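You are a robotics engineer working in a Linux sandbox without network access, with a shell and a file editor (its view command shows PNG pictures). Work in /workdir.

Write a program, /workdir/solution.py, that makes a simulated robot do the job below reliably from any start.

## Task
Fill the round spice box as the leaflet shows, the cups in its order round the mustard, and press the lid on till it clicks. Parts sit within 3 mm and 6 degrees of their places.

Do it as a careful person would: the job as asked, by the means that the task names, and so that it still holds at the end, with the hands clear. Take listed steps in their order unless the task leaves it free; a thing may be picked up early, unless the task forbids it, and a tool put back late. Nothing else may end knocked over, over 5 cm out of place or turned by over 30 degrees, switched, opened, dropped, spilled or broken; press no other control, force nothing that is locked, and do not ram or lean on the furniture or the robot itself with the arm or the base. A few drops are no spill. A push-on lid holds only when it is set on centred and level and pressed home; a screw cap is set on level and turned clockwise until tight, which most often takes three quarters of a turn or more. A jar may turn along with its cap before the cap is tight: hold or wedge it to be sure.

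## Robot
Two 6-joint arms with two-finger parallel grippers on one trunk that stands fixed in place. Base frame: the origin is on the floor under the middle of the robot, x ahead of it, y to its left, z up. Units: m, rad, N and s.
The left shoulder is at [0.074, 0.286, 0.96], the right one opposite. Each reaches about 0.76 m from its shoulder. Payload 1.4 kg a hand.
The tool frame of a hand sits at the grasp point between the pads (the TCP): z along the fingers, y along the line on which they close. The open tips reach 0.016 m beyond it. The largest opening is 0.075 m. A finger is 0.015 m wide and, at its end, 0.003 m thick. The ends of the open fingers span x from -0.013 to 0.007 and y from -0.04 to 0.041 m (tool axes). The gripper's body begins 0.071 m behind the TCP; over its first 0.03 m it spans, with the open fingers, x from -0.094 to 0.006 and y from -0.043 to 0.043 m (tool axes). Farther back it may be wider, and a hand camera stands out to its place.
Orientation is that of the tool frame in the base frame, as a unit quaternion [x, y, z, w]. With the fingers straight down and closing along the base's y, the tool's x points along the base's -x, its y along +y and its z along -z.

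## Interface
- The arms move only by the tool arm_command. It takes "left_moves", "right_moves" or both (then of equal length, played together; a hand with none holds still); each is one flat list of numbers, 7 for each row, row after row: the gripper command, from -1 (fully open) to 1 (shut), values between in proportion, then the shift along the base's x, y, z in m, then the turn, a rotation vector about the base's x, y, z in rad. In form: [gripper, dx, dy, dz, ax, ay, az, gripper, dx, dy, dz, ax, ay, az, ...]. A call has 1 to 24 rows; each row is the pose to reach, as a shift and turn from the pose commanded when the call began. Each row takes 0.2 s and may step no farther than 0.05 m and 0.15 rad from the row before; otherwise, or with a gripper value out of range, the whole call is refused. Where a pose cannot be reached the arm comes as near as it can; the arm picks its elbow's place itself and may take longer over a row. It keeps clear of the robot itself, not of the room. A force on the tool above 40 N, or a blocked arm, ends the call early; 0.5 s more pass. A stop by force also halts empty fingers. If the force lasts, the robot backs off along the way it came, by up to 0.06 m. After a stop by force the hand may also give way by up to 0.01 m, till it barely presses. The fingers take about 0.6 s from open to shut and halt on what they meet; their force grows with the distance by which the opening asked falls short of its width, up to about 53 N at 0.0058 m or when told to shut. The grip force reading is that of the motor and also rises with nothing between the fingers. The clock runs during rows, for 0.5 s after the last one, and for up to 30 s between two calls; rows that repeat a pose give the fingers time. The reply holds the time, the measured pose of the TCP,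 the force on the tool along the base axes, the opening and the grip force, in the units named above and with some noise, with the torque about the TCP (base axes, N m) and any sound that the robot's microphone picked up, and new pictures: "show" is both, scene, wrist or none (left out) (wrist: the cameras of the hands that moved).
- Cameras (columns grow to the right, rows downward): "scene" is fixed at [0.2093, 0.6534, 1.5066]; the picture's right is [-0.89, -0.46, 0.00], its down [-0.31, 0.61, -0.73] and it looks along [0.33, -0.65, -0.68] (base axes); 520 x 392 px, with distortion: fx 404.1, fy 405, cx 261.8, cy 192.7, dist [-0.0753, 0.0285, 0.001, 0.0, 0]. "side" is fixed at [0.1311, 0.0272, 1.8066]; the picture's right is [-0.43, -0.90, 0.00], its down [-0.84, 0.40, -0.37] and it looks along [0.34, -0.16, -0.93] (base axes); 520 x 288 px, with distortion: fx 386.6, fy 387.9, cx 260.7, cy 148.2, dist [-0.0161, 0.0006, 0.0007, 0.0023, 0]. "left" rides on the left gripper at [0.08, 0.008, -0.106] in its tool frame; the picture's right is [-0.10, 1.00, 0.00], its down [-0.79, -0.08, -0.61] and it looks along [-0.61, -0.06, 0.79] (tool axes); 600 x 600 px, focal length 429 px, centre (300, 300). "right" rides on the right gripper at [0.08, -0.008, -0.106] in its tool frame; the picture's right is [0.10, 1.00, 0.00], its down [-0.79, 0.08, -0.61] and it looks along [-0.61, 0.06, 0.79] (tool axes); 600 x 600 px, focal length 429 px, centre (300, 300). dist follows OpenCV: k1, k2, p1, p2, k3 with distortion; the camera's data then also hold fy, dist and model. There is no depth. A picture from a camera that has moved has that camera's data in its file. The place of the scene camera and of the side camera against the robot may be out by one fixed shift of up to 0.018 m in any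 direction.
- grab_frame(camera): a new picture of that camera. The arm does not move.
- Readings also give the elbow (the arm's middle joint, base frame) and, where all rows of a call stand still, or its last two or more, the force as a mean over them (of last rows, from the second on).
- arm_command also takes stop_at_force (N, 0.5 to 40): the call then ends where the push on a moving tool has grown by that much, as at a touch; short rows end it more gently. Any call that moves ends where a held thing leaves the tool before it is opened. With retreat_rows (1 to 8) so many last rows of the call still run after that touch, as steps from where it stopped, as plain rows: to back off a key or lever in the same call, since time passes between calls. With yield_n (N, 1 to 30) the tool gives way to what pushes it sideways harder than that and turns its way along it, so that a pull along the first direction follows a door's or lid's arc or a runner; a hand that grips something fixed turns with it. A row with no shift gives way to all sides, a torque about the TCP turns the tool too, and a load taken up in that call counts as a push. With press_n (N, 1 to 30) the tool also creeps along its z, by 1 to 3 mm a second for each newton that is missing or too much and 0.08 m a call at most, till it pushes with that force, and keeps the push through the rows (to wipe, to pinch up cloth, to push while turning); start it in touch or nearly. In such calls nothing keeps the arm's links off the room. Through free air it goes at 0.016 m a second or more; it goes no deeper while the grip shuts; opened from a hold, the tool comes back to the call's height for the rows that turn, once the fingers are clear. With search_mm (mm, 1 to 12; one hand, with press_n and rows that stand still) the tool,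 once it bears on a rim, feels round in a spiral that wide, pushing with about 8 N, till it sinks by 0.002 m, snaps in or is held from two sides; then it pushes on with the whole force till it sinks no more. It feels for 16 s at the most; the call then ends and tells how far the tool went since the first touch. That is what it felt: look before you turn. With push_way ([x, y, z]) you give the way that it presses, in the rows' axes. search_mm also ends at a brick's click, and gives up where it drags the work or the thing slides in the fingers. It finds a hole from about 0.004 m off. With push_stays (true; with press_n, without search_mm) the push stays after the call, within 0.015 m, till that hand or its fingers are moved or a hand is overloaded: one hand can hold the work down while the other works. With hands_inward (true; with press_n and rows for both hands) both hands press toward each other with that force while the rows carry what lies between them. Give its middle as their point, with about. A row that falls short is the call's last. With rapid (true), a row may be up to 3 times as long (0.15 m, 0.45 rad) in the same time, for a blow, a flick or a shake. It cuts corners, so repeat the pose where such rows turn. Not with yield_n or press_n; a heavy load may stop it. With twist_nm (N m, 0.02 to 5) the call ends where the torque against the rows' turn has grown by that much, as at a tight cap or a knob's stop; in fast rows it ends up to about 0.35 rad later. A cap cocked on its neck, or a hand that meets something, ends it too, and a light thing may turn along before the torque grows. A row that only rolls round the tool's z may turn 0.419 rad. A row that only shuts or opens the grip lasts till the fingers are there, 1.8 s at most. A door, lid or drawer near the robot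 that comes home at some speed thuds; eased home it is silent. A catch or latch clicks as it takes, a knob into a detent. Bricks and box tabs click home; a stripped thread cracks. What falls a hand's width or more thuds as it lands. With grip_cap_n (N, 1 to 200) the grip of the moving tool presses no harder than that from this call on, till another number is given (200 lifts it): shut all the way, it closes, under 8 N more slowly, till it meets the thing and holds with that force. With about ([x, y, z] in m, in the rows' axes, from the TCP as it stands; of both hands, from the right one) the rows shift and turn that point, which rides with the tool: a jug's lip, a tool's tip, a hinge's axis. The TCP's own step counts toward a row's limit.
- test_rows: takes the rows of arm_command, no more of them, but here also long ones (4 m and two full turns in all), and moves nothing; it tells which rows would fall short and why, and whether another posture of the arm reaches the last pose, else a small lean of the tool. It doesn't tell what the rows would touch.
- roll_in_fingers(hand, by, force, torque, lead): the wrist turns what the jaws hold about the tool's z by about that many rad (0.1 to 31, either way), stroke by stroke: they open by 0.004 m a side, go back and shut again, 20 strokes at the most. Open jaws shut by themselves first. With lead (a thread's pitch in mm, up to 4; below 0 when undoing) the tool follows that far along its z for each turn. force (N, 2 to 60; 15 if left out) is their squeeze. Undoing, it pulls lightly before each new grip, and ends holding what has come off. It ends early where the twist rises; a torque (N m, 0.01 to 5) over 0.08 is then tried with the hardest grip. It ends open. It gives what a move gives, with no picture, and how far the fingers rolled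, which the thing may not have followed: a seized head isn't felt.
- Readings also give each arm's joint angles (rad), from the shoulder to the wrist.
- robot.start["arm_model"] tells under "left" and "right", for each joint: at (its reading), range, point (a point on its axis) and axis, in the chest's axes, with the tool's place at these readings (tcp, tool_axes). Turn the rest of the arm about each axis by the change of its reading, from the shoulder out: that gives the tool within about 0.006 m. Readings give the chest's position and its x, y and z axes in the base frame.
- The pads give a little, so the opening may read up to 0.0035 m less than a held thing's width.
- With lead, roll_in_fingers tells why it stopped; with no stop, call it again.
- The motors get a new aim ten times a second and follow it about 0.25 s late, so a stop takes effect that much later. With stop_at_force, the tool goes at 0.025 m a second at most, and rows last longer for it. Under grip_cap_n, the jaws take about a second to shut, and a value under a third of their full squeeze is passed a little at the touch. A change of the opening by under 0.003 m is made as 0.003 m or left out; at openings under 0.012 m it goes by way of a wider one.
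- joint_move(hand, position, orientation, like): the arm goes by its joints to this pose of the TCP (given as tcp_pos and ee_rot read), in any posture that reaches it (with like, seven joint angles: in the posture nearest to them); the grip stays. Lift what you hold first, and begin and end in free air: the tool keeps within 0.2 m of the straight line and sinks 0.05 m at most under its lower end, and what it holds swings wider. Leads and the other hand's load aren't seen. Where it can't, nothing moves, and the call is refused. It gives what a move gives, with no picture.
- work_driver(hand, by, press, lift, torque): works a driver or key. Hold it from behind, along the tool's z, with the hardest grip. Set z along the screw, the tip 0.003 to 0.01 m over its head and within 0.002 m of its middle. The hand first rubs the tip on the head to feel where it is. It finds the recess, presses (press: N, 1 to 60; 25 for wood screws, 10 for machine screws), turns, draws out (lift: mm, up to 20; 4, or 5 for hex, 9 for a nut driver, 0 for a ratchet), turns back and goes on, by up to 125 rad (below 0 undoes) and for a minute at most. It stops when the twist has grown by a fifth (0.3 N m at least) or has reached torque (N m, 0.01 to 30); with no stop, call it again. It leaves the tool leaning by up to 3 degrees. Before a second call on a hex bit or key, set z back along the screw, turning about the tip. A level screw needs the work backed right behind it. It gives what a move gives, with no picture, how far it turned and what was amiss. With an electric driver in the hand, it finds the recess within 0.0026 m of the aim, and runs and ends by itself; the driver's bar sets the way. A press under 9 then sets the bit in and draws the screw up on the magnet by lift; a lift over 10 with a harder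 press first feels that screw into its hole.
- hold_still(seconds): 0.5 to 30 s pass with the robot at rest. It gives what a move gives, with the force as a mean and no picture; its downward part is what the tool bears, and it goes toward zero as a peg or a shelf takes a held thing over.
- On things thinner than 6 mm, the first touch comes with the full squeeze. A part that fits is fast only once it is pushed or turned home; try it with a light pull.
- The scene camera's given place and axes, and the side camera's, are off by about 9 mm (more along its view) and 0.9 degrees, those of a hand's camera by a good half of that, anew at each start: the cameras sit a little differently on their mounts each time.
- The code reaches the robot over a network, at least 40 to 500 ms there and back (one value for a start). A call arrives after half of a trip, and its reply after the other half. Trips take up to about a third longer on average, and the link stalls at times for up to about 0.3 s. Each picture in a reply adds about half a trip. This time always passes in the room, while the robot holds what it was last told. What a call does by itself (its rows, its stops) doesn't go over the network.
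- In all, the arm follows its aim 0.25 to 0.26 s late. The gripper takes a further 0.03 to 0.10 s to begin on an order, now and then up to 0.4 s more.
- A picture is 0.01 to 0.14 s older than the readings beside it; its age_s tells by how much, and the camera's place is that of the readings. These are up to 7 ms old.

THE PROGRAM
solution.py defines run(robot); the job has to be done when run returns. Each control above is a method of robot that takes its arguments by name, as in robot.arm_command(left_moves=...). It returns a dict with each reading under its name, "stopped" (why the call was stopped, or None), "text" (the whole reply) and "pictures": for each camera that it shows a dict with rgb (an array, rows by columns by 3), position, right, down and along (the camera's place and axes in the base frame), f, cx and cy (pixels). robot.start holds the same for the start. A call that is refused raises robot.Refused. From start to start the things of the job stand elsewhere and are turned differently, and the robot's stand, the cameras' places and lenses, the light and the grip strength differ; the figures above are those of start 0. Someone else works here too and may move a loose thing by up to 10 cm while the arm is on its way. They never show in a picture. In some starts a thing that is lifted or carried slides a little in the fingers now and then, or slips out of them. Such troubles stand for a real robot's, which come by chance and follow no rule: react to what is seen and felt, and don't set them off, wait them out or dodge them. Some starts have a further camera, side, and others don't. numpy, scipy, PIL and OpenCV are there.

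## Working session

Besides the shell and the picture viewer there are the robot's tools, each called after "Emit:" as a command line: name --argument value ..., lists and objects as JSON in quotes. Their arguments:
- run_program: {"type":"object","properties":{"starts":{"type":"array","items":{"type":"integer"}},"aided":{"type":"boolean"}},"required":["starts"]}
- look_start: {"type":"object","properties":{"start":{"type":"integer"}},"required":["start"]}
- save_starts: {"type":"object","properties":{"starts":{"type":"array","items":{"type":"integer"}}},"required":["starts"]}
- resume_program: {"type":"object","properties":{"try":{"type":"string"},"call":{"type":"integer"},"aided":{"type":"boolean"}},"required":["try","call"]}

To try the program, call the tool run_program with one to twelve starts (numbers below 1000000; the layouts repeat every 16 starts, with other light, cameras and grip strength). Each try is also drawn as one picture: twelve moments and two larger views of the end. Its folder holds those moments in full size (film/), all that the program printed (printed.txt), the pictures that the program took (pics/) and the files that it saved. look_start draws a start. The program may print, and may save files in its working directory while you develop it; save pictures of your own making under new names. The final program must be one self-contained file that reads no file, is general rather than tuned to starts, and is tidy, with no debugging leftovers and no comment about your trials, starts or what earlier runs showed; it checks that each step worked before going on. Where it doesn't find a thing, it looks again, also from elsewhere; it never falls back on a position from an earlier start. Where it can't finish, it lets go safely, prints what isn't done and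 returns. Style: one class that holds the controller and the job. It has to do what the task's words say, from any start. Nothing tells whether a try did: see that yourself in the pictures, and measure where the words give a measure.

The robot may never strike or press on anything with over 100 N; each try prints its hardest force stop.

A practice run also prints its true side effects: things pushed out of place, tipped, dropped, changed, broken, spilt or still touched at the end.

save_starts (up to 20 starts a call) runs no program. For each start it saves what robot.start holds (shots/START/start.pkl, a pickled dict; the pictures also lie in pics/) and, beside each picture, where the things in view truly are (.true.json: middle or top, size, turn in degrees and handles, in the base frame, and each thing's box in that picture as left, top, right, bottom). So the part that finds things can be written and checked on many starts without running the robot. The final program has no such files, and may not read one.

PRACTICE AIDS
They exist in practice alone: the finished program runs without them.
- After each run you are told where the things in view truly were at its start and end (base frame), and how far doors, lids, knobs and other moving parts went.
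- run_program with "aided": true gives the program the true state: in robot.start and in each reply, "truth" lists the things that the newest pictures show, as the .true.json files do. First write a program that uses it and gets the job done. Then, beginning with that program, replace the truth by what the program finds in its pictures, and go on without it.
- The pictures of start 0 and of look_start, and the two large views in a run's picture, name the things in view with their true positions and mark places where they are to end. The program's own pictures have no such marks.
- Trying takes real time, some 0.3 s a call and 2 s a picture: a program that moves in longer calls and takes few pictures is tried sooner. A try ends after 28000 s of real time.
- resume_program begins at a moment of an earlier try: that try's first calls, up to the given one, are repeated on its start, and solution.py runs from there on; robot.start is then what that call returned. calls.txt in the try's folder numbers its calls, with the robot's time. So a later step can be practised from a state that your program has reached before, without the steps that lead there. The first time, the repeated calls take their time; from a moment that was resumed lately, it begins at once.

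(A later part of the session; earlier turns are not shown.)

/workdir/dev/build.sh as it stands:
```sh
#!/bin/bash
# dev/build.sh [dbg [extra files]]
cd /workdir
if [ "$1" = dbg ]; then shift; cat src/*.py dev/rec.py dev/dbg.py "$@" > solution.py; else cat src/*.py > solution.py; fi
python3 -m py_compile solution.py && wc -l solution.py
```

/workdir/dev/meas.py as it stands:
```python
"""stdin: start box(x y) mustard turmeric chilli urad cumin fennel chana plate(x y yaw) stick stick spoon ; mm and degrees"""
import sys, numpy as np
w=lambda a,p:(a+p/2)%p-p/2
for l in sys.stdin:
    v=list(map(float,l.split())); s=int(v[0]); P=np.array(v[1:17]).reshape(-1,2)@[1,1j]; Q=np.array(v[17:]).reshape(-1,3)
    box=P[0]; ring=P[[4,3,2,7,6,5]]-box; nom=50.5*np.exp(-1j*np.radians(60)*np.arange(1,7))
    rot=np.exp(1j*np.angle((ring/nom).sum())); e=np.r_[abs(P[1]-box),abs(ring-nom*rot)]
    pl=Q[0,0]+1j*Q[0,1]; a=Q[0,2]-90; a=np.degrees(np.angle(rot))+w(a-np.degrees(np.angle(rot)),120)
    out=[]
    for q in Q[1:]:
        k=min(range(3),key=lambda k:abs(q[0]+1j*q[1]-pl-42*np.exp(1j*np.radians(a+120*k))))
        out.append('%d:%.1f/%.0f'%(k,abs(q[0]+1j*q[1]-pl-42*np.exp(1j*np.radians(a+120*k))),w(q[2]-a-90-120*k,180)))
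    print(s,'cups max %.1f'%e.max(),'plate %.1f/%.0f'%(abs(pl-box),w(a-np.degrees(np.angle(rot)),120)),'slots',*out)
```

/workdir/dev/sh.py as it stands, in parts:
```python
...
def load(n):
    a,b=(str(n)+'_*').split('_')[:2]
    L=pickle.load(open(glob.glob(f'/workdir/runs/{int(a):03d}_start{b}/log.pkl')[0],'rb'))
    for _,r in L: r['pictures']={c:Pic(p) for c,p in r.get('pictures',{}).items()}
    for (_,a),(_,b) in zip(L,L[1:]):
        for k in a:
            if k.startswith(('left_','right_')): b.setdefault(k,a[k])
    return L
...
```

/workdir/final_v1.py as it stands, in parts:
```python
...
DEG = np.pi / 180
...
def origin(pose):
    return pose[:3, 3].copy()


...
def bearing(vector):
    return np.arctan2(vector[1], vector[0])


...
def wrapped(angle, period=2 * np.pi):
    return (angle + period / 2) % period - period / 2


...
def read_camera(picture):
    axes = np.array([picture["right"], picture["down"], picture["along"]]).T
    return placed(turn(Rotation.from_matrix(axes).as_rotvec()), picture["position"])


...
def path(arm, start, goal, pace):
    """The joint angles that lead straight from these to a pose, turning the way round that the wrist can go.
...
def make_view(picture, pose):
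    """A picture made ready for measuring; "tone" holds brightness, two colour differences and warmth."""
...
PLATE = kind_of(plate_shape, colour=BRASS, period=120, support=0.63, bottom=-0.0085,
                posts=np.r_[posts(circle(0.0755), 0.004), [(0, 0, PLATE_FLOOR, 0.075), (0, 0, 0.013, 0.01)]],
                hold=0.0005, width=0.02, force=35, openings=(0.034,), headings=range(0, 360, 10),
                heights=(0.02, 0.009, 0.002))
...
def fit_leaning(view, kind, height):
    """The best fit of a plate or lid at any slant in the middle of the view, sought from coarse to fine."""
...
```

```bash
cd /workdir; wc -c runs/049_*/printed.txt | tail -13 | awk '{printf "%s ", $1}'; echo
python3 dev/meas.py <<'E'
540 436 1 436 1 469 40 419 50 387 11 403 -36 453 -45 486 -7 435 2 -41 421 41 -161 476 -5 80 409 -30 -41
541 436 49 435 50 466 89 417 96 386 55 405 9 455 3 486 42 437 49 -39 421 88 -158 479 44 81 412 17 -39
542 449 84 450 84 475 129 424 127 399 84 423 40 475 40 500 84 449 84 -30 429 121 -150 492 86 -89 428 48 -32
543 420 11 420 12 453 49 403 59 370 22 387 -25 437 -37 469 2 420 12 -42 407 51 -161 462 3 78 393 -20 -43
544 426 -35 425 -34 460 2 411 12 378 -23 392 -72 441 -83 476 -46 427 -34 -46 415 6 -165 466 -45 74 397 -64 -45
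545 433 45 433 46 463 84 414 92 383 52 402 6 452 -2 483 38 433 46 -40 419 85 -160 475 40 81 407 13 -39
546 419 9 420 9 453 45 405 57 371 20 385 -29 434 -39 468 -3 419 8 -44 407 49 -164 460 -2 75 390 -21 -44
547 439 45 439 44 467 86 417 89 388 48 410 4 461 0 489 41 438 45 -34 419 83 -154 481 43 86 415 11 -36
549 435 -16 436 -17 470 20 422 33 387 -3 400 -53 451 -65 485 -28 436 -17 -44 425 23 -164 477 -27 77 407 -48 -44
550 433 -17 434 -17 467 21 417 31 384 -7 399 -54 448 -65 482 -27 434 -17 -43 420 23 17 474 -26 78 406 -48 -43
551 426 -46 424 -45 460 -11 414 4 378 -30 387 -79 434 -94 472 -61 426 -46 -51 419 -4 9 466 -60 -110 393 -73 -51
E
ls runs/049_start548/pics | grep png | tr '\n' ' ' | cut -c1-2600; echo; ls runs/049_start548/film
```

```text
0 0 0 0 0 0 0 0 0 0 0 0 0 
540 cups max 1.6 plate 1.4/-0 slots 2:0.8/0 1:1.0/1 0:1.6/0
541 cups max 1.4 plate 1.0/-1 slots 2:1.0/1 1:1.7/0 0:1.6/0
542 cups max 1.5 plate 0.0/-0 slots 2:1.2/0 1:2.2/1 0:0.4/-2
543 cups max 2.0 plate 1.0/-1 slots 2:0.9/1 1:1.0/0 0:1.4/-1
544 cups max 1.5 plate 1.4/-3 slots 2:2.0/1 1:1.5/0 0:0.9/1
545 cups max 1.3 plate 1.0/-2 slots 2:0.6/0 1:1.4/1 0:1.3/1
546 cups max 1.3 plate 1.0/-1 slots 2:0.8/0 1:0.3/-1 0:1.2/0
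547 cups max 1.4 plate 1.0/0 slots 2:0.6/0 1:1.4/0 0:1.0/-2
549 cups max 2.0 plate 1.4/-0 slots 2:0.7/0 1:0.3/1 0:0.8/0
550 cups max 1.0 plate 1.0/-1 slots 2:1.7/0 1:1.0/1 0:0.7/0
551 cups max 3.7 plate 0.0/-3 slots 2:0.7/0 1:1.3/1 0:0.7/0
000_left.png 000_right.png 000_scene.png 000_side.png 004_right.png 007_right.png 009_right.png 012_right.png 014_right.png 017_right.png 019_right.png 023_right.png 026_right.png 028_right.png 031_right.png 033_right.png 036_right.png 038_right.png 041_right.png 045_right.png 048_right.png 050_right.png 053_right.png 056_right.png 058_right.png 061_right.png 071_right.png 074_right.png 081_right.png 084_right.png 087_right.png 089_right.png 092_right.png 094_right.png 101_right.png 103_right.png 105_right.png 107_right.png 113_right.png 116_right.png 119_right.png 121_right.png 123_right.png 126_right.png 134_right.png 136_right.png 138_right.png 144_right.png 146_right.png 150_right.png 152_right.png 154_right.png 156_right.png 163_right.png 165_right.png 167_right.png 172_right.png 175_right.png 178_right.png 181_right.png 183_right.png 189_right.png 191_right.png 194_right.png 196_right.png 201_right.png 204_right.png 207_right.png 209_right.png 211_right.png 218_right.png 220_right.png 222_right.png 224_right.png 226_right.png 231_right.png 235_right.png 238_right.png 240_right.png 242_right.png 249_right.png 251_right.png 253_right.png 255_right.png 260_right.png 263_right.png 266_right.png 268_right.png 270_right.png 276_right.png 278_right.png 281_right.png 283_right.png 288_right.png 291_left.png 294_left.png 296_left.png 298_left.png 300_left.png 302_left.png 304_left.png 307_left.png 310_left.png 312_left.png 316_right.png 320_left.png 322_left.png 324_left.png 326_left.png 328_left.png 332_left.png 334_left.png 336_left.png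 339_left.png 343_left.png 345_left.png 347_left.png 352_right.png 356_right.png 358_right.png 360_right.png 362_right.png 364_right.png 371_right.png 373_right.png 375_right.png 381_right.png 383_right.png 385_right.png 392_right.png 394_right.png 396_right.png 398_right.png 400_right.png 403_right.png 407_right.png 410_right.png 413_right.png 416_right.png 421_right.png 424_right.png 426_right.png 429_right.png 431_right.png 433_right.png 440_right.png 442_right.png 444_right.png 446_right.png 449_right.png 453_right.png 455_right.png 458_right.png 462_right.png 465_right.png 469_right.png 471_right.png 473_right.png 480_right.png 482_right.png 484_right.png 487_right.png 491_right.png 495_left.png 498_left.png 500_left.png 502_left.png 504_left.png 509_right.png 514_right.png 516_right.png 518_right.png 520_right.png 522_right.png 

00_0s.png
01_43s.png
02_84s.png
03_125s.png
04_170s.png
05_240s.png
06_301s.png
07_427s.png
08_541s.png
09_775s.png
10_914s.png
11_1046s.png
```

View /workdir/runs/049_start548/film.png

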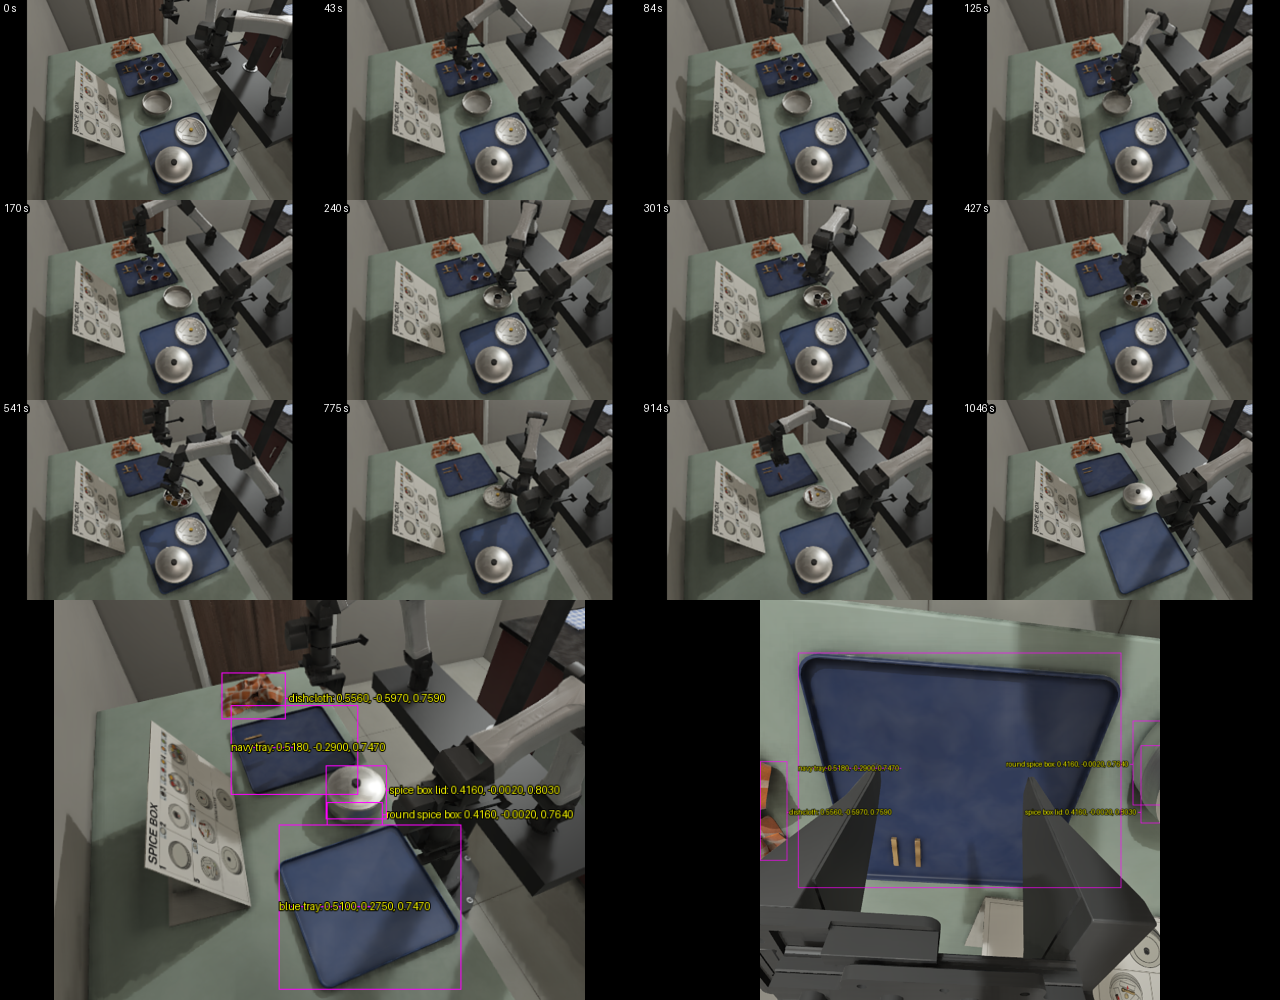

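```bash
cd /workdir; ls runs/049_start551/pics | grep png | sed 's/_right.png/r/; s/_left.png/L/' | tr '\n' ' ' | cut -c350-1200; echo; python3 - <<'E'
import glob,cv2,numpy as np
ims=[]
for s in (548,551):
    F=sorted(glob.glob(f'/workdir/runs/049_start{s}/pics/*.png'))[4:]
    i=next(k for k,f in enumerate(F) if 'left' in f); j=next(k for k,f in enumerate(F) if k>i and 'right' in f)
    for f in (F[i-1],F[j]):
        print(f); ims.append(cv2.resize(cv2.imread(f)[0:380,100:500],None,fx=2,fy=2,interpolation=cv2.INTER_CUBIC))
cv2.imwrite('/workdir/tmp/a.png',np.vstack([np.hstack(ims[:2]),np.hstack(ims[2:])]))
E
```

```text
1r 194r 196r 198r 205r 207r 209r 211r 216r 219r 222r 224r 226r 228r 236r 238r 240r 242r 244r 250r 253r 256r 258r 260r 263r 269r 271r 273r 279r 282r 284r 286r 291r 294r 297r 300r 303r 306r 310r 313r 317r 319r 323r 325r 327r 333r 335r 337r 343r 346L 349L 351L 354L 356L 359L 361L 364L 366L 368L 374r 377L 379L 381L 384L 386L 389L 391L 394L 397L 400L 402L 404L 409r 413r 415r 417r 419r 425r 427r 430r 432r 435r 437r 439r 441r 443r 446r 448r 453r 455r 457r 459r 461r 469r 471r 473r 475r 478r 481r 483r 486r 489r 491r 494r 498r 501r 503r 507r 509r 511r 513r 520r 522r 524r 527r 532r 534r 538r 540r 542r 544r 552r 554r 556r 558r 560r 563r 567r 570L 574L 576L 578L 580L 582L 587r 591r 593r 595r 597r 599r 601r 603r 

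/workdir/runs/049_start548/pics/288_right.png
/workdir/runs/049_start548/pics/316_right.png
/workdir/runs/049_start551/pics/343_right.png
/workdir/runs/049_start551/pics/374_right.png
```

View /workdir/tmp/a.png

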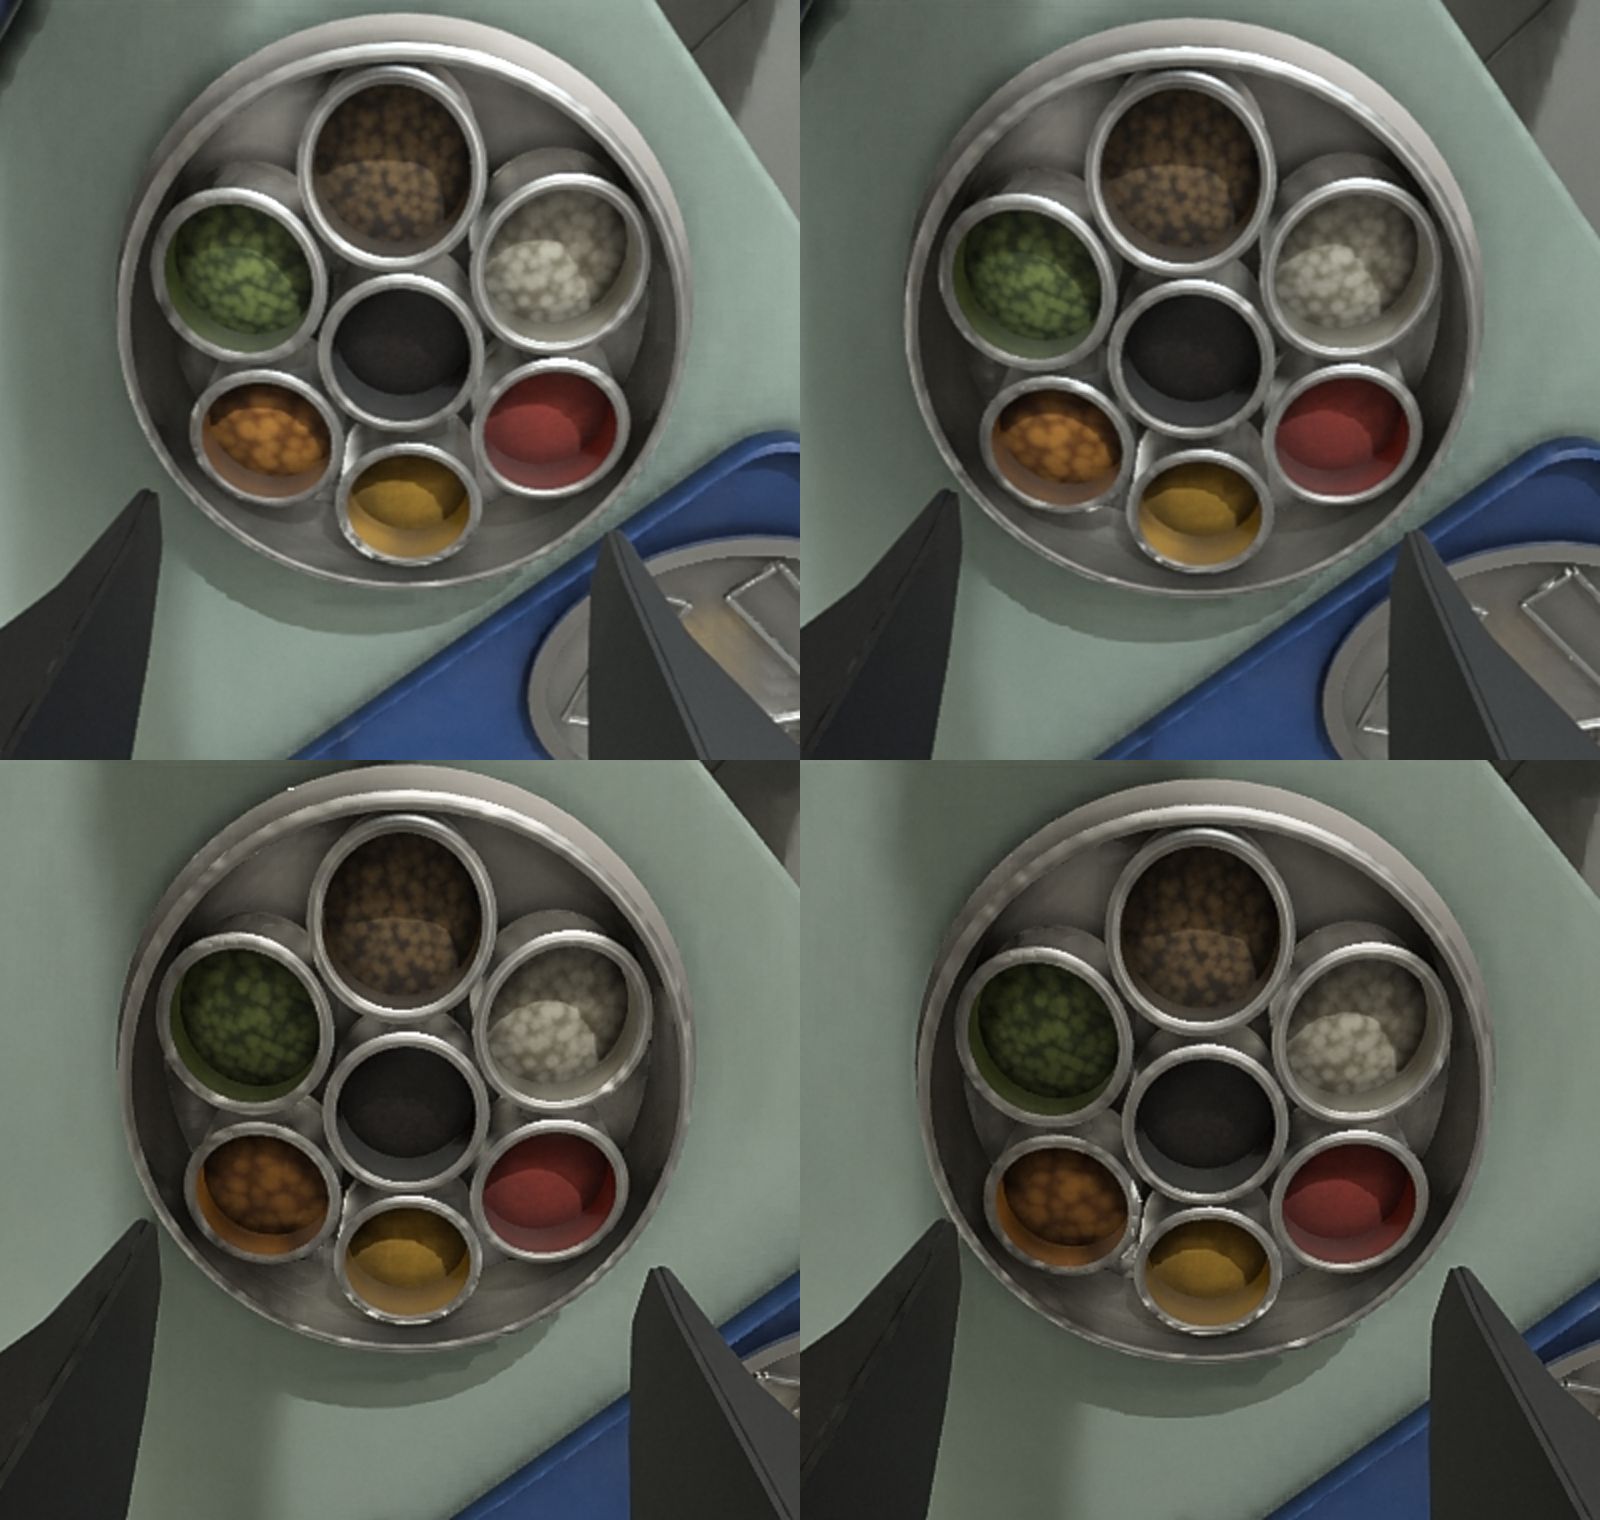

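```bash
cd /workdir; tail -32 runs/049_start551/calls.txt | awk '{printf "%s:%s:%s ", $1,$2,substr($4,1,4)}'; echo; cat > tmp/peek.py <<'E'
def run(robot):
    for camera in ("right", "scene"):
        for t in robot.grab_frame(camera=camera).get("truth", []):
            if "tray" not in t["name"] and "cloth" not in t["name"]:
                print(camera, t["name"], t["centre"], t.get("yaw"), t.get("tilt"))
E
cp tmp/peek.py solution.py; for d in runs/048_*; do grep -B3 'PRESS 28' $d/dbg.txt | grep -E ' at ' | tail -1 | cut -c1-50; grep PRESS $d/dbg.txt | cut -c1-100; done | paste - - - | cut -c1-220
```

```text
527:1198.1:arm_ 528:1198.3:grab 529:1199.5:arm_ 530:1201.6:arm_ 531:1204.8:arm_ 532:1209.3:arm_ 533:1209.5:grab 534:1215.5:arm_ 535:1217.8:arm_ 536:1219.5:arm_ 537:1219.8:grab 538:1221.8:arm_ 539:1222.0:grab 540:1223.9:arm_ 541:1224.2:grab 542:1226.1:arm_ 543:1226.3:grab 544:1228.1:arm_ 545:1228.3:grab 546:1230.0:arm_ 547:1230.2:grab 548:1232.2:arm_ 549:1232.4:grab 550:1236.4:arm_ 551:1240.2:arm_ 552:1241.1:arm_ 553:1243.2:arm_ 554:1245.2:arm_ 555:1246.3:arm_ 556:1251.0:arm_ 557:1252.7:arm_ 558:1257.2:arm_ 
468   at [0.5 1.0 8.9][0.0 0.1 0.1]  lid 0.91/0.72	469 PRESS 28 {} True [0.4136, -0.0225, 0.8341] [-5.6, 5.8, 21.9]	470 PRESS 1 {} False [0.4142, -0.0223, 0.8359] [-2.8, 2.4, 3.2]
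869   at [0.1 0.7 7.9][-0.0 0.3 0.2]  lid 0.94/0.6	870 PRESS 28 {} True [0.423, 0.0648, 0.8285] [-2.5, 1.9, 22.4]	871 PRESS 1 {} False [0.423, 0.065, 0.8298] [-2.8, 1.8, 4.4]
517   at [0.3 0.9 10.0][-0.2 -0.0 -0.1]  lid 0.90/	518 PRESS 28 {} True [0.4077, -0.0066, 0.8437] [-4.1, 3.5, 22.6]	519 PRESS 1 {} False [0.4075, -0.0062, 0.8469] [-3.0, 2.1, 4.4]
578   at [-0.1 -0.1 10.4][0.1 -0.2 0.1]  lid 0.93/	579 PRESS 28 {} True [0.426, 0.0602, 0.8239] [-6.0, 3.5, 17.6]	580 PRESS 1 {} False [0.4262, 0.0602, 0.8252] [-1.5, 0.3, 2.0]
562   at [-0.0 0.9 7.6][-0.1 -0.1 -0.0]  lid 0.91/	563 PRESS 28 {} True [0.4153, 0.0006, 0.834] [-3.7, 2.3, 20.9]	564 PRESS 1 {} False [0.4156, 0.0007, 0.8356] [-2.6, 2.7, 5.4]
488   at [1.0 0.3 10.4][0.1 -0.1 -0.0]  lid 0.87/0	489 PRESS 28 {} True [0.4431, -0.0229, 0.8279] [-5.6, 5.3, 20.3]	490 PRESS 1 {} False [0.4432, -0.0229, 0.8297] [-0.2, 2.2, 3.9]
654   at [0.4 0.2 9.1][-0.0 -0.2 -0.2]  lid 0.91/0	655 PRESS 28 {} True [0.4363, -0.0056, 0.8303] [-5.3, 4.2, 21.9]	656 PRESS 1 {} False [0.4365, -0.0056, 0.8313] [-1.1, 2.2, 3.2]
516   at [-0.3 0.5 10.1][-0.1 -0.2 0.1]  lid 0.91/	517 PRESS 28 {} True [0.4214, -0.0427, 0.8326] [-3.2, 2.2, 20.9]	518 PRESS 1 {} False [0.4215, -0.042, 0.835] [-4.5, 3.4, 3.6]
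663   at [1.2 -0.2 10.1][0.1 0.3 -0.2]  lid 0.91/0	664 PRESS 28 {} True [0.3829, -0.1005, 0.8369] [-5.4, 6.5, 18.7]	665 PRESS 1 {} False [0.3835, -0.1004, 0.8393] [-3.1, 5.8, 3.6]
503   at [0.3 0.5 8.8][-0.2 -0.1 0.1]  lid 0.89/0.	504 PRESS 28 {} True [0.4074, -0.0413, 0.8364] [-4.7, 2.9, 19.9]	505 PRESS 1 {} False [0.4072, -0.0412, 0.8389] [-5.2, 3.3, 5.4]
542   at [-0.0 0.6 8.4][0.2 1.1 -0.2]  lid 0.92/0.	543 PRESS 28 {} True [0.417, -0.008, 0.836] [-5.3, 3.3, 23.2]	544 PRESS 1 {} False [0.4171, -0.0079, 0.8383] [-3.7, 3.2, 4.8]
538   at [0.6 0.9 7.6][-0.1 -0.1 -0.2]  lid 0.89/0	539 PRESS 28 {} True [0.3861, 0.0399, 0.8371] [-5.3, 4.7, 24.6]	540 PRESS 1 {} False [0.3863, 0.0399, 0.8401] [-1.8, 2.0, 2.5]
```

Emit:
resume_program --try "049_start551" --call 549 --aided true

```text
start 551: the program ran to its end; ended at 1233 s after 2 calls; force stops 0; side effects: sb lid is still touched; picture: runs/050_start551/film.png
truly, at the start (base frame, m): round spice box middle [0.564, -0.049, 0.764], turned -68.0 degrees; mustard cup middle [0.491, -0.35, 0.762], turned -87.0 degrees; turmeric cup middle [0.401, -0.255, 0.762], turned -87.0 degrees; chilli powder cup middle [0.485, -0.25, 0.762], turned -87.0 degrees; urad dal cup middle [0.57, -0.246, 0.762], turned -87.0 degrees; cumin cup middle [0.412, -0.455, 0.762], turned -87.0 degrees; fennel cup middle [0.497, -0.45, 0.762], turned -87.0 degrees; chana dal cup middle [0.406, -0.355, 0.762], turned -87.0 degrees; inner plate middle [0.43, 0.204, 0.755], turned -92.0 degrees; cinnamon stick middle [0.56, -0.321, 0.751], turned -87.0 degrees; cinnamon stick middle [0.565, -0.411, 0.751], turned -87.0 degrees; little spice spoon middle [0.625, -0.418, 0.754], turned -87.0 degrees; spice box lid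 middle [0.587, 0.331, 0.773], turned -92.0 degrees; blue tray middle [0.512, 0.27, 0.747], turned -92.0 degrees; navy tray middle [0.516, -0.349, 0.747], turned -87.0 degrees; dishcloth middle [0.556, -0.647, 0.759], its own corners [[0.514, -0.624, 0.741], [0.511, -0.703, 0.747], [0.653, -0.694, 0.742], [0.7, -0.572, 0.741]], 27% lying open
truly, at the end (base frame, m): round spice box middle [0.425, -0.046, 0.764], turned -69.0 degrees; mustard cup middle [0.424, -0.045, 0.762], turned -43.0 degrees; turmeric cup middle [0.46, -0.011, 0.762], turned -66.0 degrees; chilli powder cup middle [0.413, 0.004, 0.762], turned -11.0 degrees; urad dal cup middle [0.377, -0.029, 0.762], turned -101.0 degrees; cumin cup middle [0.387, -0.079, 0.762], turned -23.0 degrees; fennel cup middle [0.434, -0.094, 0.762], turned 15.0 degrees; chana dal cup middle [0.471, -0.06, 0.762], turned 71.0 degrees; inner plate middle [0.425, -0.046, 0.792], turned -51.0 degrees; cinnamon stick middle [0.418, -0.004, 0.792], turned 9.0 degrees; cinnamon stick middle [0.466, -0.06, 0.792], turned -110.0 degrees; little spice spoon middle [0.393, -0.073, 0.789], turned -51.0 degrees; spice box lid middle [0.425, -0.045, 0.813], turned -135.0 degrees; navy tray middle [0.516, -0.349, 0.747], turned -87.0 degrees; blue tray middle [0.512, 0.27, 0.747], turned -92.0 degrees; spice box leaflet middle [0.851, -0.003, 0.873], turned -99.0 degrees
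right round spice box [0.425, -0.046, 0.764] -69.0 0
right mustard cup [0.424, -0.045, 0.762] -43.0 0
right turmeric cup [0.46, -0.011, 0.762] -66.0 0
right chilli powder cup [0.413, 0.004, 0.762] -11.0 0
right urad dal cup [0.377, -0.029, 0.762] -101.0 0
right cumin cup [0.387, -0.079, 0.762] -23.0 0
right fennel cup [0.434, -0.094, 0.762] 15.0 0
right chana dal cup [0.471, -0.06, 0.762] 71.0 0
right inner plate [0.425, -0.046, 0.792] -51.0 0
right cinnamon stick [0.418, -0.004, 0.792] 9.0 0
right cinnamon stick [0.466, -0.06, 0.792] -110.0 0
right little spice spoon [0.393, -0.073, 0.789] -51.0 0
right spice box lid [0.425, -0.045, 0.813] -135.0 1
right spice box leaflet [0.851, -0.003, 0.873] -99.0 0
scene round spice box [0.425, -0.046, 0.764] -69.0 0
scene mustard cup [0.424, -0.045, 0.762] -43.0 0
scene turmeric cup [0.46, -0.011, 0.762] -66.0 0
scene chilli powder cup [0.413, 0.004, 0.762] -11.0 0
scene urad dal cup [0.377, -0.029, 0.762] -101.0 0
scene cumin cup [0.387, -0.079, 0.762] -23.0 0
scene fennel cup [0.434, -0.094, 0.762] 15.0 0
scene chana dal cup [0.471, -0.06, 0.762] 71.0 0
scene inner plate [0.425, -0.046, 0.792] -51.0 0
scene cinnamon stick [0.418, -0.004, 0.792] 9.0 0
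scene cinnamon stick [0.466, -0.06, 0.792] -110.0 0
scene little spice spoon [0.393, -0.073, 0.789] -51.0 0
scene spice box lid [0.425, -0.045, 0.813] -135.0 1
scene spice box leaflet [0.851, -0.003, 0.873] -99.0 0
```

```bash
cd /workdir; cat runs/050_*/printed.txt | cut -c1-120 | head -30
```

```text
right round spice box [0.425, -0.046, 0.764] -69.0 0
right mustard cup [0.424, -0.045, 0.762] -43.0 0
right turmeric cup [0.46, -0.011, 0.762] -66.0 0
right chilli powder cup [0.413, 0.004, 0.762] -11.0 0
right urad dal cup [0.377, -0.029, 0.762] -101.0 0
right cumin cup [0.387, -0.079, 0.762] -23.0 0
right fennel cup [0.434, -0.094, 0.762] 15.0 0
right chana dal cup [0.471, -0.06, 0.762] 71.0 0
right inner plate [0.425, -0.046, 0.792] -51.0 0
right cinnamon stick [0.418, -0.004, 0.792] 9.0 0
right cinnamon stick [0.466, -0.06, 0.792] -110.0 0
right little spice spoon [0.393, -0.073, 0.789] -51.0 0
right spice box lid [0.425, -0.045, 0.813] -135.0 1
right spice box leaflet [0.851, -0.003, 0.873] -99.0 0
scene round spice box [0.425, -0.046, 0.764] -69.0 0
scene mustard cup [0.424, -0.045, 0.762] -43.0 0
scene turmeric cup [0.46, -0.011, 0.762] -66.0 0
scene chilli powder cup [0.413, 0.004, 0.762] -11.0 0
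scene urad dal cup [0.377, -0.029, 0.762] -101.0 0
scene cumin cup [0.387, -0.079, 0.762] -23.0 0
scene fennel cup [0.434, -0.094, 0.762] 15.0 0
scene chana dal cup [0.471, -0.06, 0.762] 71.0 0
scene inner plate [0.425, -0.046, 0.792] -51.0 0
scene cinnamon stick [0.418, -0.004, 0.792] 9.0 0
scene cinnamon stick [0.466, -0.06, 0.792] -110.0 0
scene little spice spoon [0.393, -0.073, 0.789] -51.0 0
scene spice box lid [0.425, -0.045, 0.813] -135.0 1
scene spice box leaflet [0.851, -0.003, 0.873] -99.0 0
```

```bash
cd /workdir; head -2 solution.py; paste <(grep grab runs/049_start551/calls.txt | awk '{print $1}') <(ls runs/049_start551/pics | grep png | tail -n +5 | sed 's/_right.png/r/; s/_left.png/L/') | awk '$1>315 {printf "%s=%s ", $1,$2}'
```

```text
def run(robot):
    for camera in ("right", "scene"):
316=359L 318=361L 321=364L 323=366L 325=368L 330=374r 333=377L 335=379L 337=381L 339=384L 341=386L 344=389L 346=391L 348=394L 351=397L 354=400L 356=402L 358=404L 363=409r 366=413r 368=415r 370=417r 372=419r 378=425r 380=427r 382=430r 384=432r 387=435r 389=437r 391=439r 393=441r 395=443r 397=446r 399=448r 404=453r 406=455r 408=457r 410=459r 412=461r 419=469r 421=471r 423=473r 425=475r 428=478r 431=481r 433=483r 436=486r 439=489r 441=491r 444=494r 448=498r 450=501r 452=503r 456=507r 458=509r 460=511r 462=513r 469=520r 471=522r 473=524r 476=527r 480=532r 482=534r 486=538r 488=540r 490=542r 492=544r 499=552r 501=554r 503=556r 505=558r 507=560r 510=563r 514=567r 517=570L 520=574L 522=576L 524=578L 526=580L 528=582L 533=587r 537=591r 539=593r 541=595r 543=597r 545=599r 547=601r 549=603r 
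```

Emit:
resume_program --try "049_start551" --call 330 --aided true

```text
start 551: the program ran to its end; ended at 689 s after 2 calls; force stops 0; side effects: none; picture: runs/051_start551/film.png
truly, at the start (base frame, m): round spice box middle [0.564, -0.049, 0.764], turned -68.0 degrees; mustard cup middle [0.491, -0.35, 0.762], turned -87.0 degrees; turmeric cup middle [0.401, -0.255, 0.762], turned -87.0 degrees; chilli powder cup middle [0.485, -0.25, 0.762], turned -87.0 degrees; urad dal cup middle [0.57, -0.246, 0.762], turned -87.0 degrees; cumin cup middle [0.412, -0.455, 0.762], turned -87.0 degrees; fennel cup middle [0.497, -0.45, 0.762], turned -87.0 degrees; chana dal cup middle [0.406, -0.355, 0.762], turned -87.0 degrees; inner plate middle [0.43, 0.204, 0.755], turned -92.0 degrees; cinnamon stick middle [0.56, -0.321, 0.751], turned -87.0 degrees; cinnamon stick middle [0.565, -0.411, 0.751], turned -87.0 degrees; little spice spoon middle [0.625, -0.418, 0.754], turned -87.0 degrees; spice box lid middle [0.587, 0.331, 0.773], turned -92.0 degrees; blue tray middle [0.512, 0.27, 0.747], turned -92.0 degrees; navy tray middle [0.516, -0.349, 0.747], turned -87.0 degrees; dishcloth middle [0.556, -0.647, 0.759], its own corners [[0.514, -0.624, 0.741], [0.511, -0.703, 0.747], [0.653, -0.694, 0.742], [0.7, -0.572, 0.741]], 27% lying open
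truly, at the end (base frame, m): round spice box middle [0.424, -0.045, 0.764], turned -67.0 degrees; mustard cup middle [0.424, -0.045, 0.762], turned -44.0 degrees; turmeric cup middle [0.46, -0.013, 0.762], turned -68.0 degrees; chilli powder cup middle [0.414, 0.004, 0.762], turned -12.0 degrees; urad dal cup middle [0.377, -0.029, 0.762], turned -101.0 degrees; cumin cup middle [0.386, -0.079, 0.762], turned -23.0 degrees; fennel cup middle [0.433, -0.094, 0.762], turned 14.0 degrees; chana dal cup middle [0.472, -0.062, 0.762], turned 70.0 degrees; inner plate middle [0.43, 0.204, 0.755], turned -92.0 degrees; cinnamon stick middle [0.56, -0.321, 0.751], turned -87.0 degrees; cinnamon stick middle [0.565, -0.411, 0.751], turned -87.0 degrees; little spice spoon middle [0.625, -0.418, 0.754], turned -87.0 degrees; spice box lid middle [0.587, 0.331, 0.773], turned -92.0 degrees; blue tray middle [0.512, 0.27, 0.747], turned -92.0 degrees; navy tray middle [0.516, -0.349, 0.747], turned -87.0 degrees
right round spice box [0.424, -0.045, 0.764] -67.0 0
right mustard cup [0.424, -0.045, 0.762] -44.0 0
right turmeric cup [0.46, -0.013, 0.762] -68.0 0
right chilli powder cup [0.414, 0.004, 0.762] -12.0 0
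right urad dal cup [0.377, -0.029, 0.762] -101.0 0
right cumin cup [0.386, -0.079, 0.762] -23.0 0
right fennel cup [0.433, -0.094, 0.762] 14.0 0
right chana dal cup [0.472, -0.062, 0.762] 70.0 0
right inner plate [0.43, 0.204, 0.755] -92.0 0
right cinnamon stick [0.56, -0.321, 0.751] -87.0 0
right cinnamon stick [0.565, -0.411, 0.751] -87.0 0
right little spice spoon [0.625, -0.418, 0.754] -87.0 0
right spice box lid [0.587, 0.331, 0.773] -92.0 0
scene round spice box [0.424, -0.045, 0.764] -67.0 0
scene mustard cup [0.424, -0.045, 0.762] -44.0 0
scene turmeric cup [0.46, -0.013, 0.762] -68.0 0
scene chilli powder cup [0.414, 0.004, 0.762] -12.0 0
scene urad dal cup [0.377, -0.029, 0.762] -101.0 0
scene cumin cup [0.386, -0.079, 0.762] -23.0 0
scene fennel cup [0.433, -0.094, 0.762] 14.0 0
scene chana dal cup [0.472, -0.062, 0.762] 70.0 0
scene inner plate [0.43, 0.204, 0.755] -92.0 0
scene cinnamon stick [0.56, -0.321, 0.751] -87.0 0
scene cinnamon stick [0.565, -0.411, 0.751] -87.0 0
scene little spice spoon [0.625, -0.418, 0.754] -87.0 0
scene spice box lid [0.587, 0.331, 0.773] -92.0 0
```

```bash
cd /workdir; dev/build.sh; python3 - <<'E'
import cv2,numpy as np
ims=[]
for n in (409,415,417,419,425,427):
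    im=cv2.imread(f'/workdir/runs/049_start551/pics/{n}_right.png')[0:400,60:540]; im=cv2.resize(im,None,fx=1.2,fy=1.2); cv2.putText(im,str(n),(5,470),0,.7,(0,255,255),1); ims.append(im)
cv2.imwrite('/workdir/tmp/a.png',np.vstack([np.hstack(ims[:3]),np.hstack(ims[3:])]))
E
```

```text
1322 solution.py
```

View /workdir/tmp/a.png

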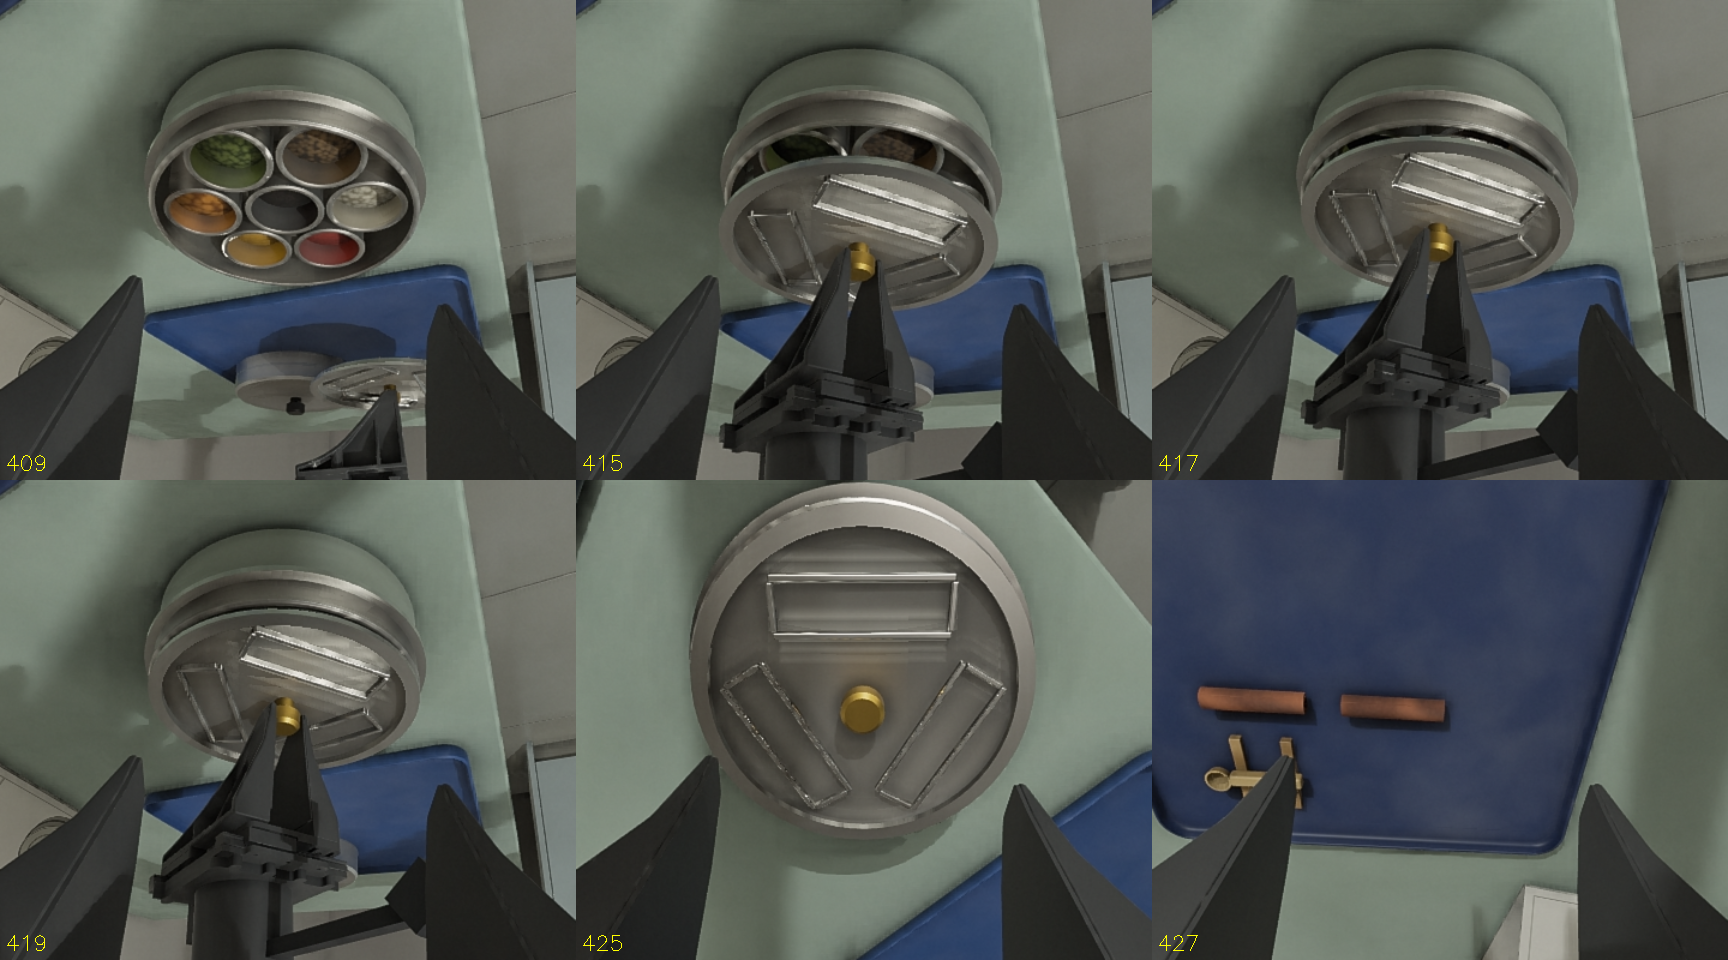

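```bash
cd /workdir; cat runs/049_start551/pics/425_right.json | tr -d ' \n' | cut -c1-400; echo; cat > tmp/m551.py <<'E'
import json,sys; sys.path.insert(0,'/workdir')
from final_v1 import *
def V(n):
    p=json.load(open(f'/workdir/runs/049_start551/pics/{n}_right.json')); p=p.get('camera',p) if isinstance(p.get('camera'),dict) else p
    p['rgb']=cv2.imread(f'/workdir/runs/049_start551/pics/{n}_right.png')[:,:,::-1]
    v=make_view(p,read_camera(p)); v.clear[440:]=0; return v
for n in (425,494,527,567):
    f=fit_leaning(V(n),PLATE,0.79); print(n,(origin(f.pose)*1000).round(1),round(wrapped(bearing(f.pose[:3,0])/DEG,120),1),round(f.support,2))
E
python3 tmp/m551.py 2>&1 | tail -5 | cut -c1-200; python3 - <<'E'
import cv2,numpy as np
ims=[]
for n in (475,478,481,483,486,489,491,494,520,522,524,527,556,558,560,563):
    im=cv2.imread(f'/workdir/runs/049_start551/pics/{n}_right.png')[0:420,0:520]; im=cv2.resize(im,None,fx=.8,fy=.8,interpolation=cv2.INTER_AREA); cv2.putText(im,str(n),(5,325),0,.7,(0,255,255),1); ims.append(im)
cv2.imwrite('/workdir/tmp/a.png',np.vstack([np.hstack(ims[k:k+4]) for k in (0,4,8,12)]))
E
```

```text
{"position":[0.34,-0.1094,1.0298],"right":[-0.6035,0.7969,0.0255],"down":[0.6473,0.4711,0.5992],"along":[0.4655,0.3782,-0.8002],"f":428.8,"cx":300.0,"cy":300.0,"age_s":0.045}

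425 [411.5 -48.6 798.6] -22.4 0.88
494 [426.9 -58.1 796.4] -28.5 0.45
527 [428.2 -25.9 779.8] -23.8 0.43
567 [413.7 -51.5 798.8] -24.4 0.9
```

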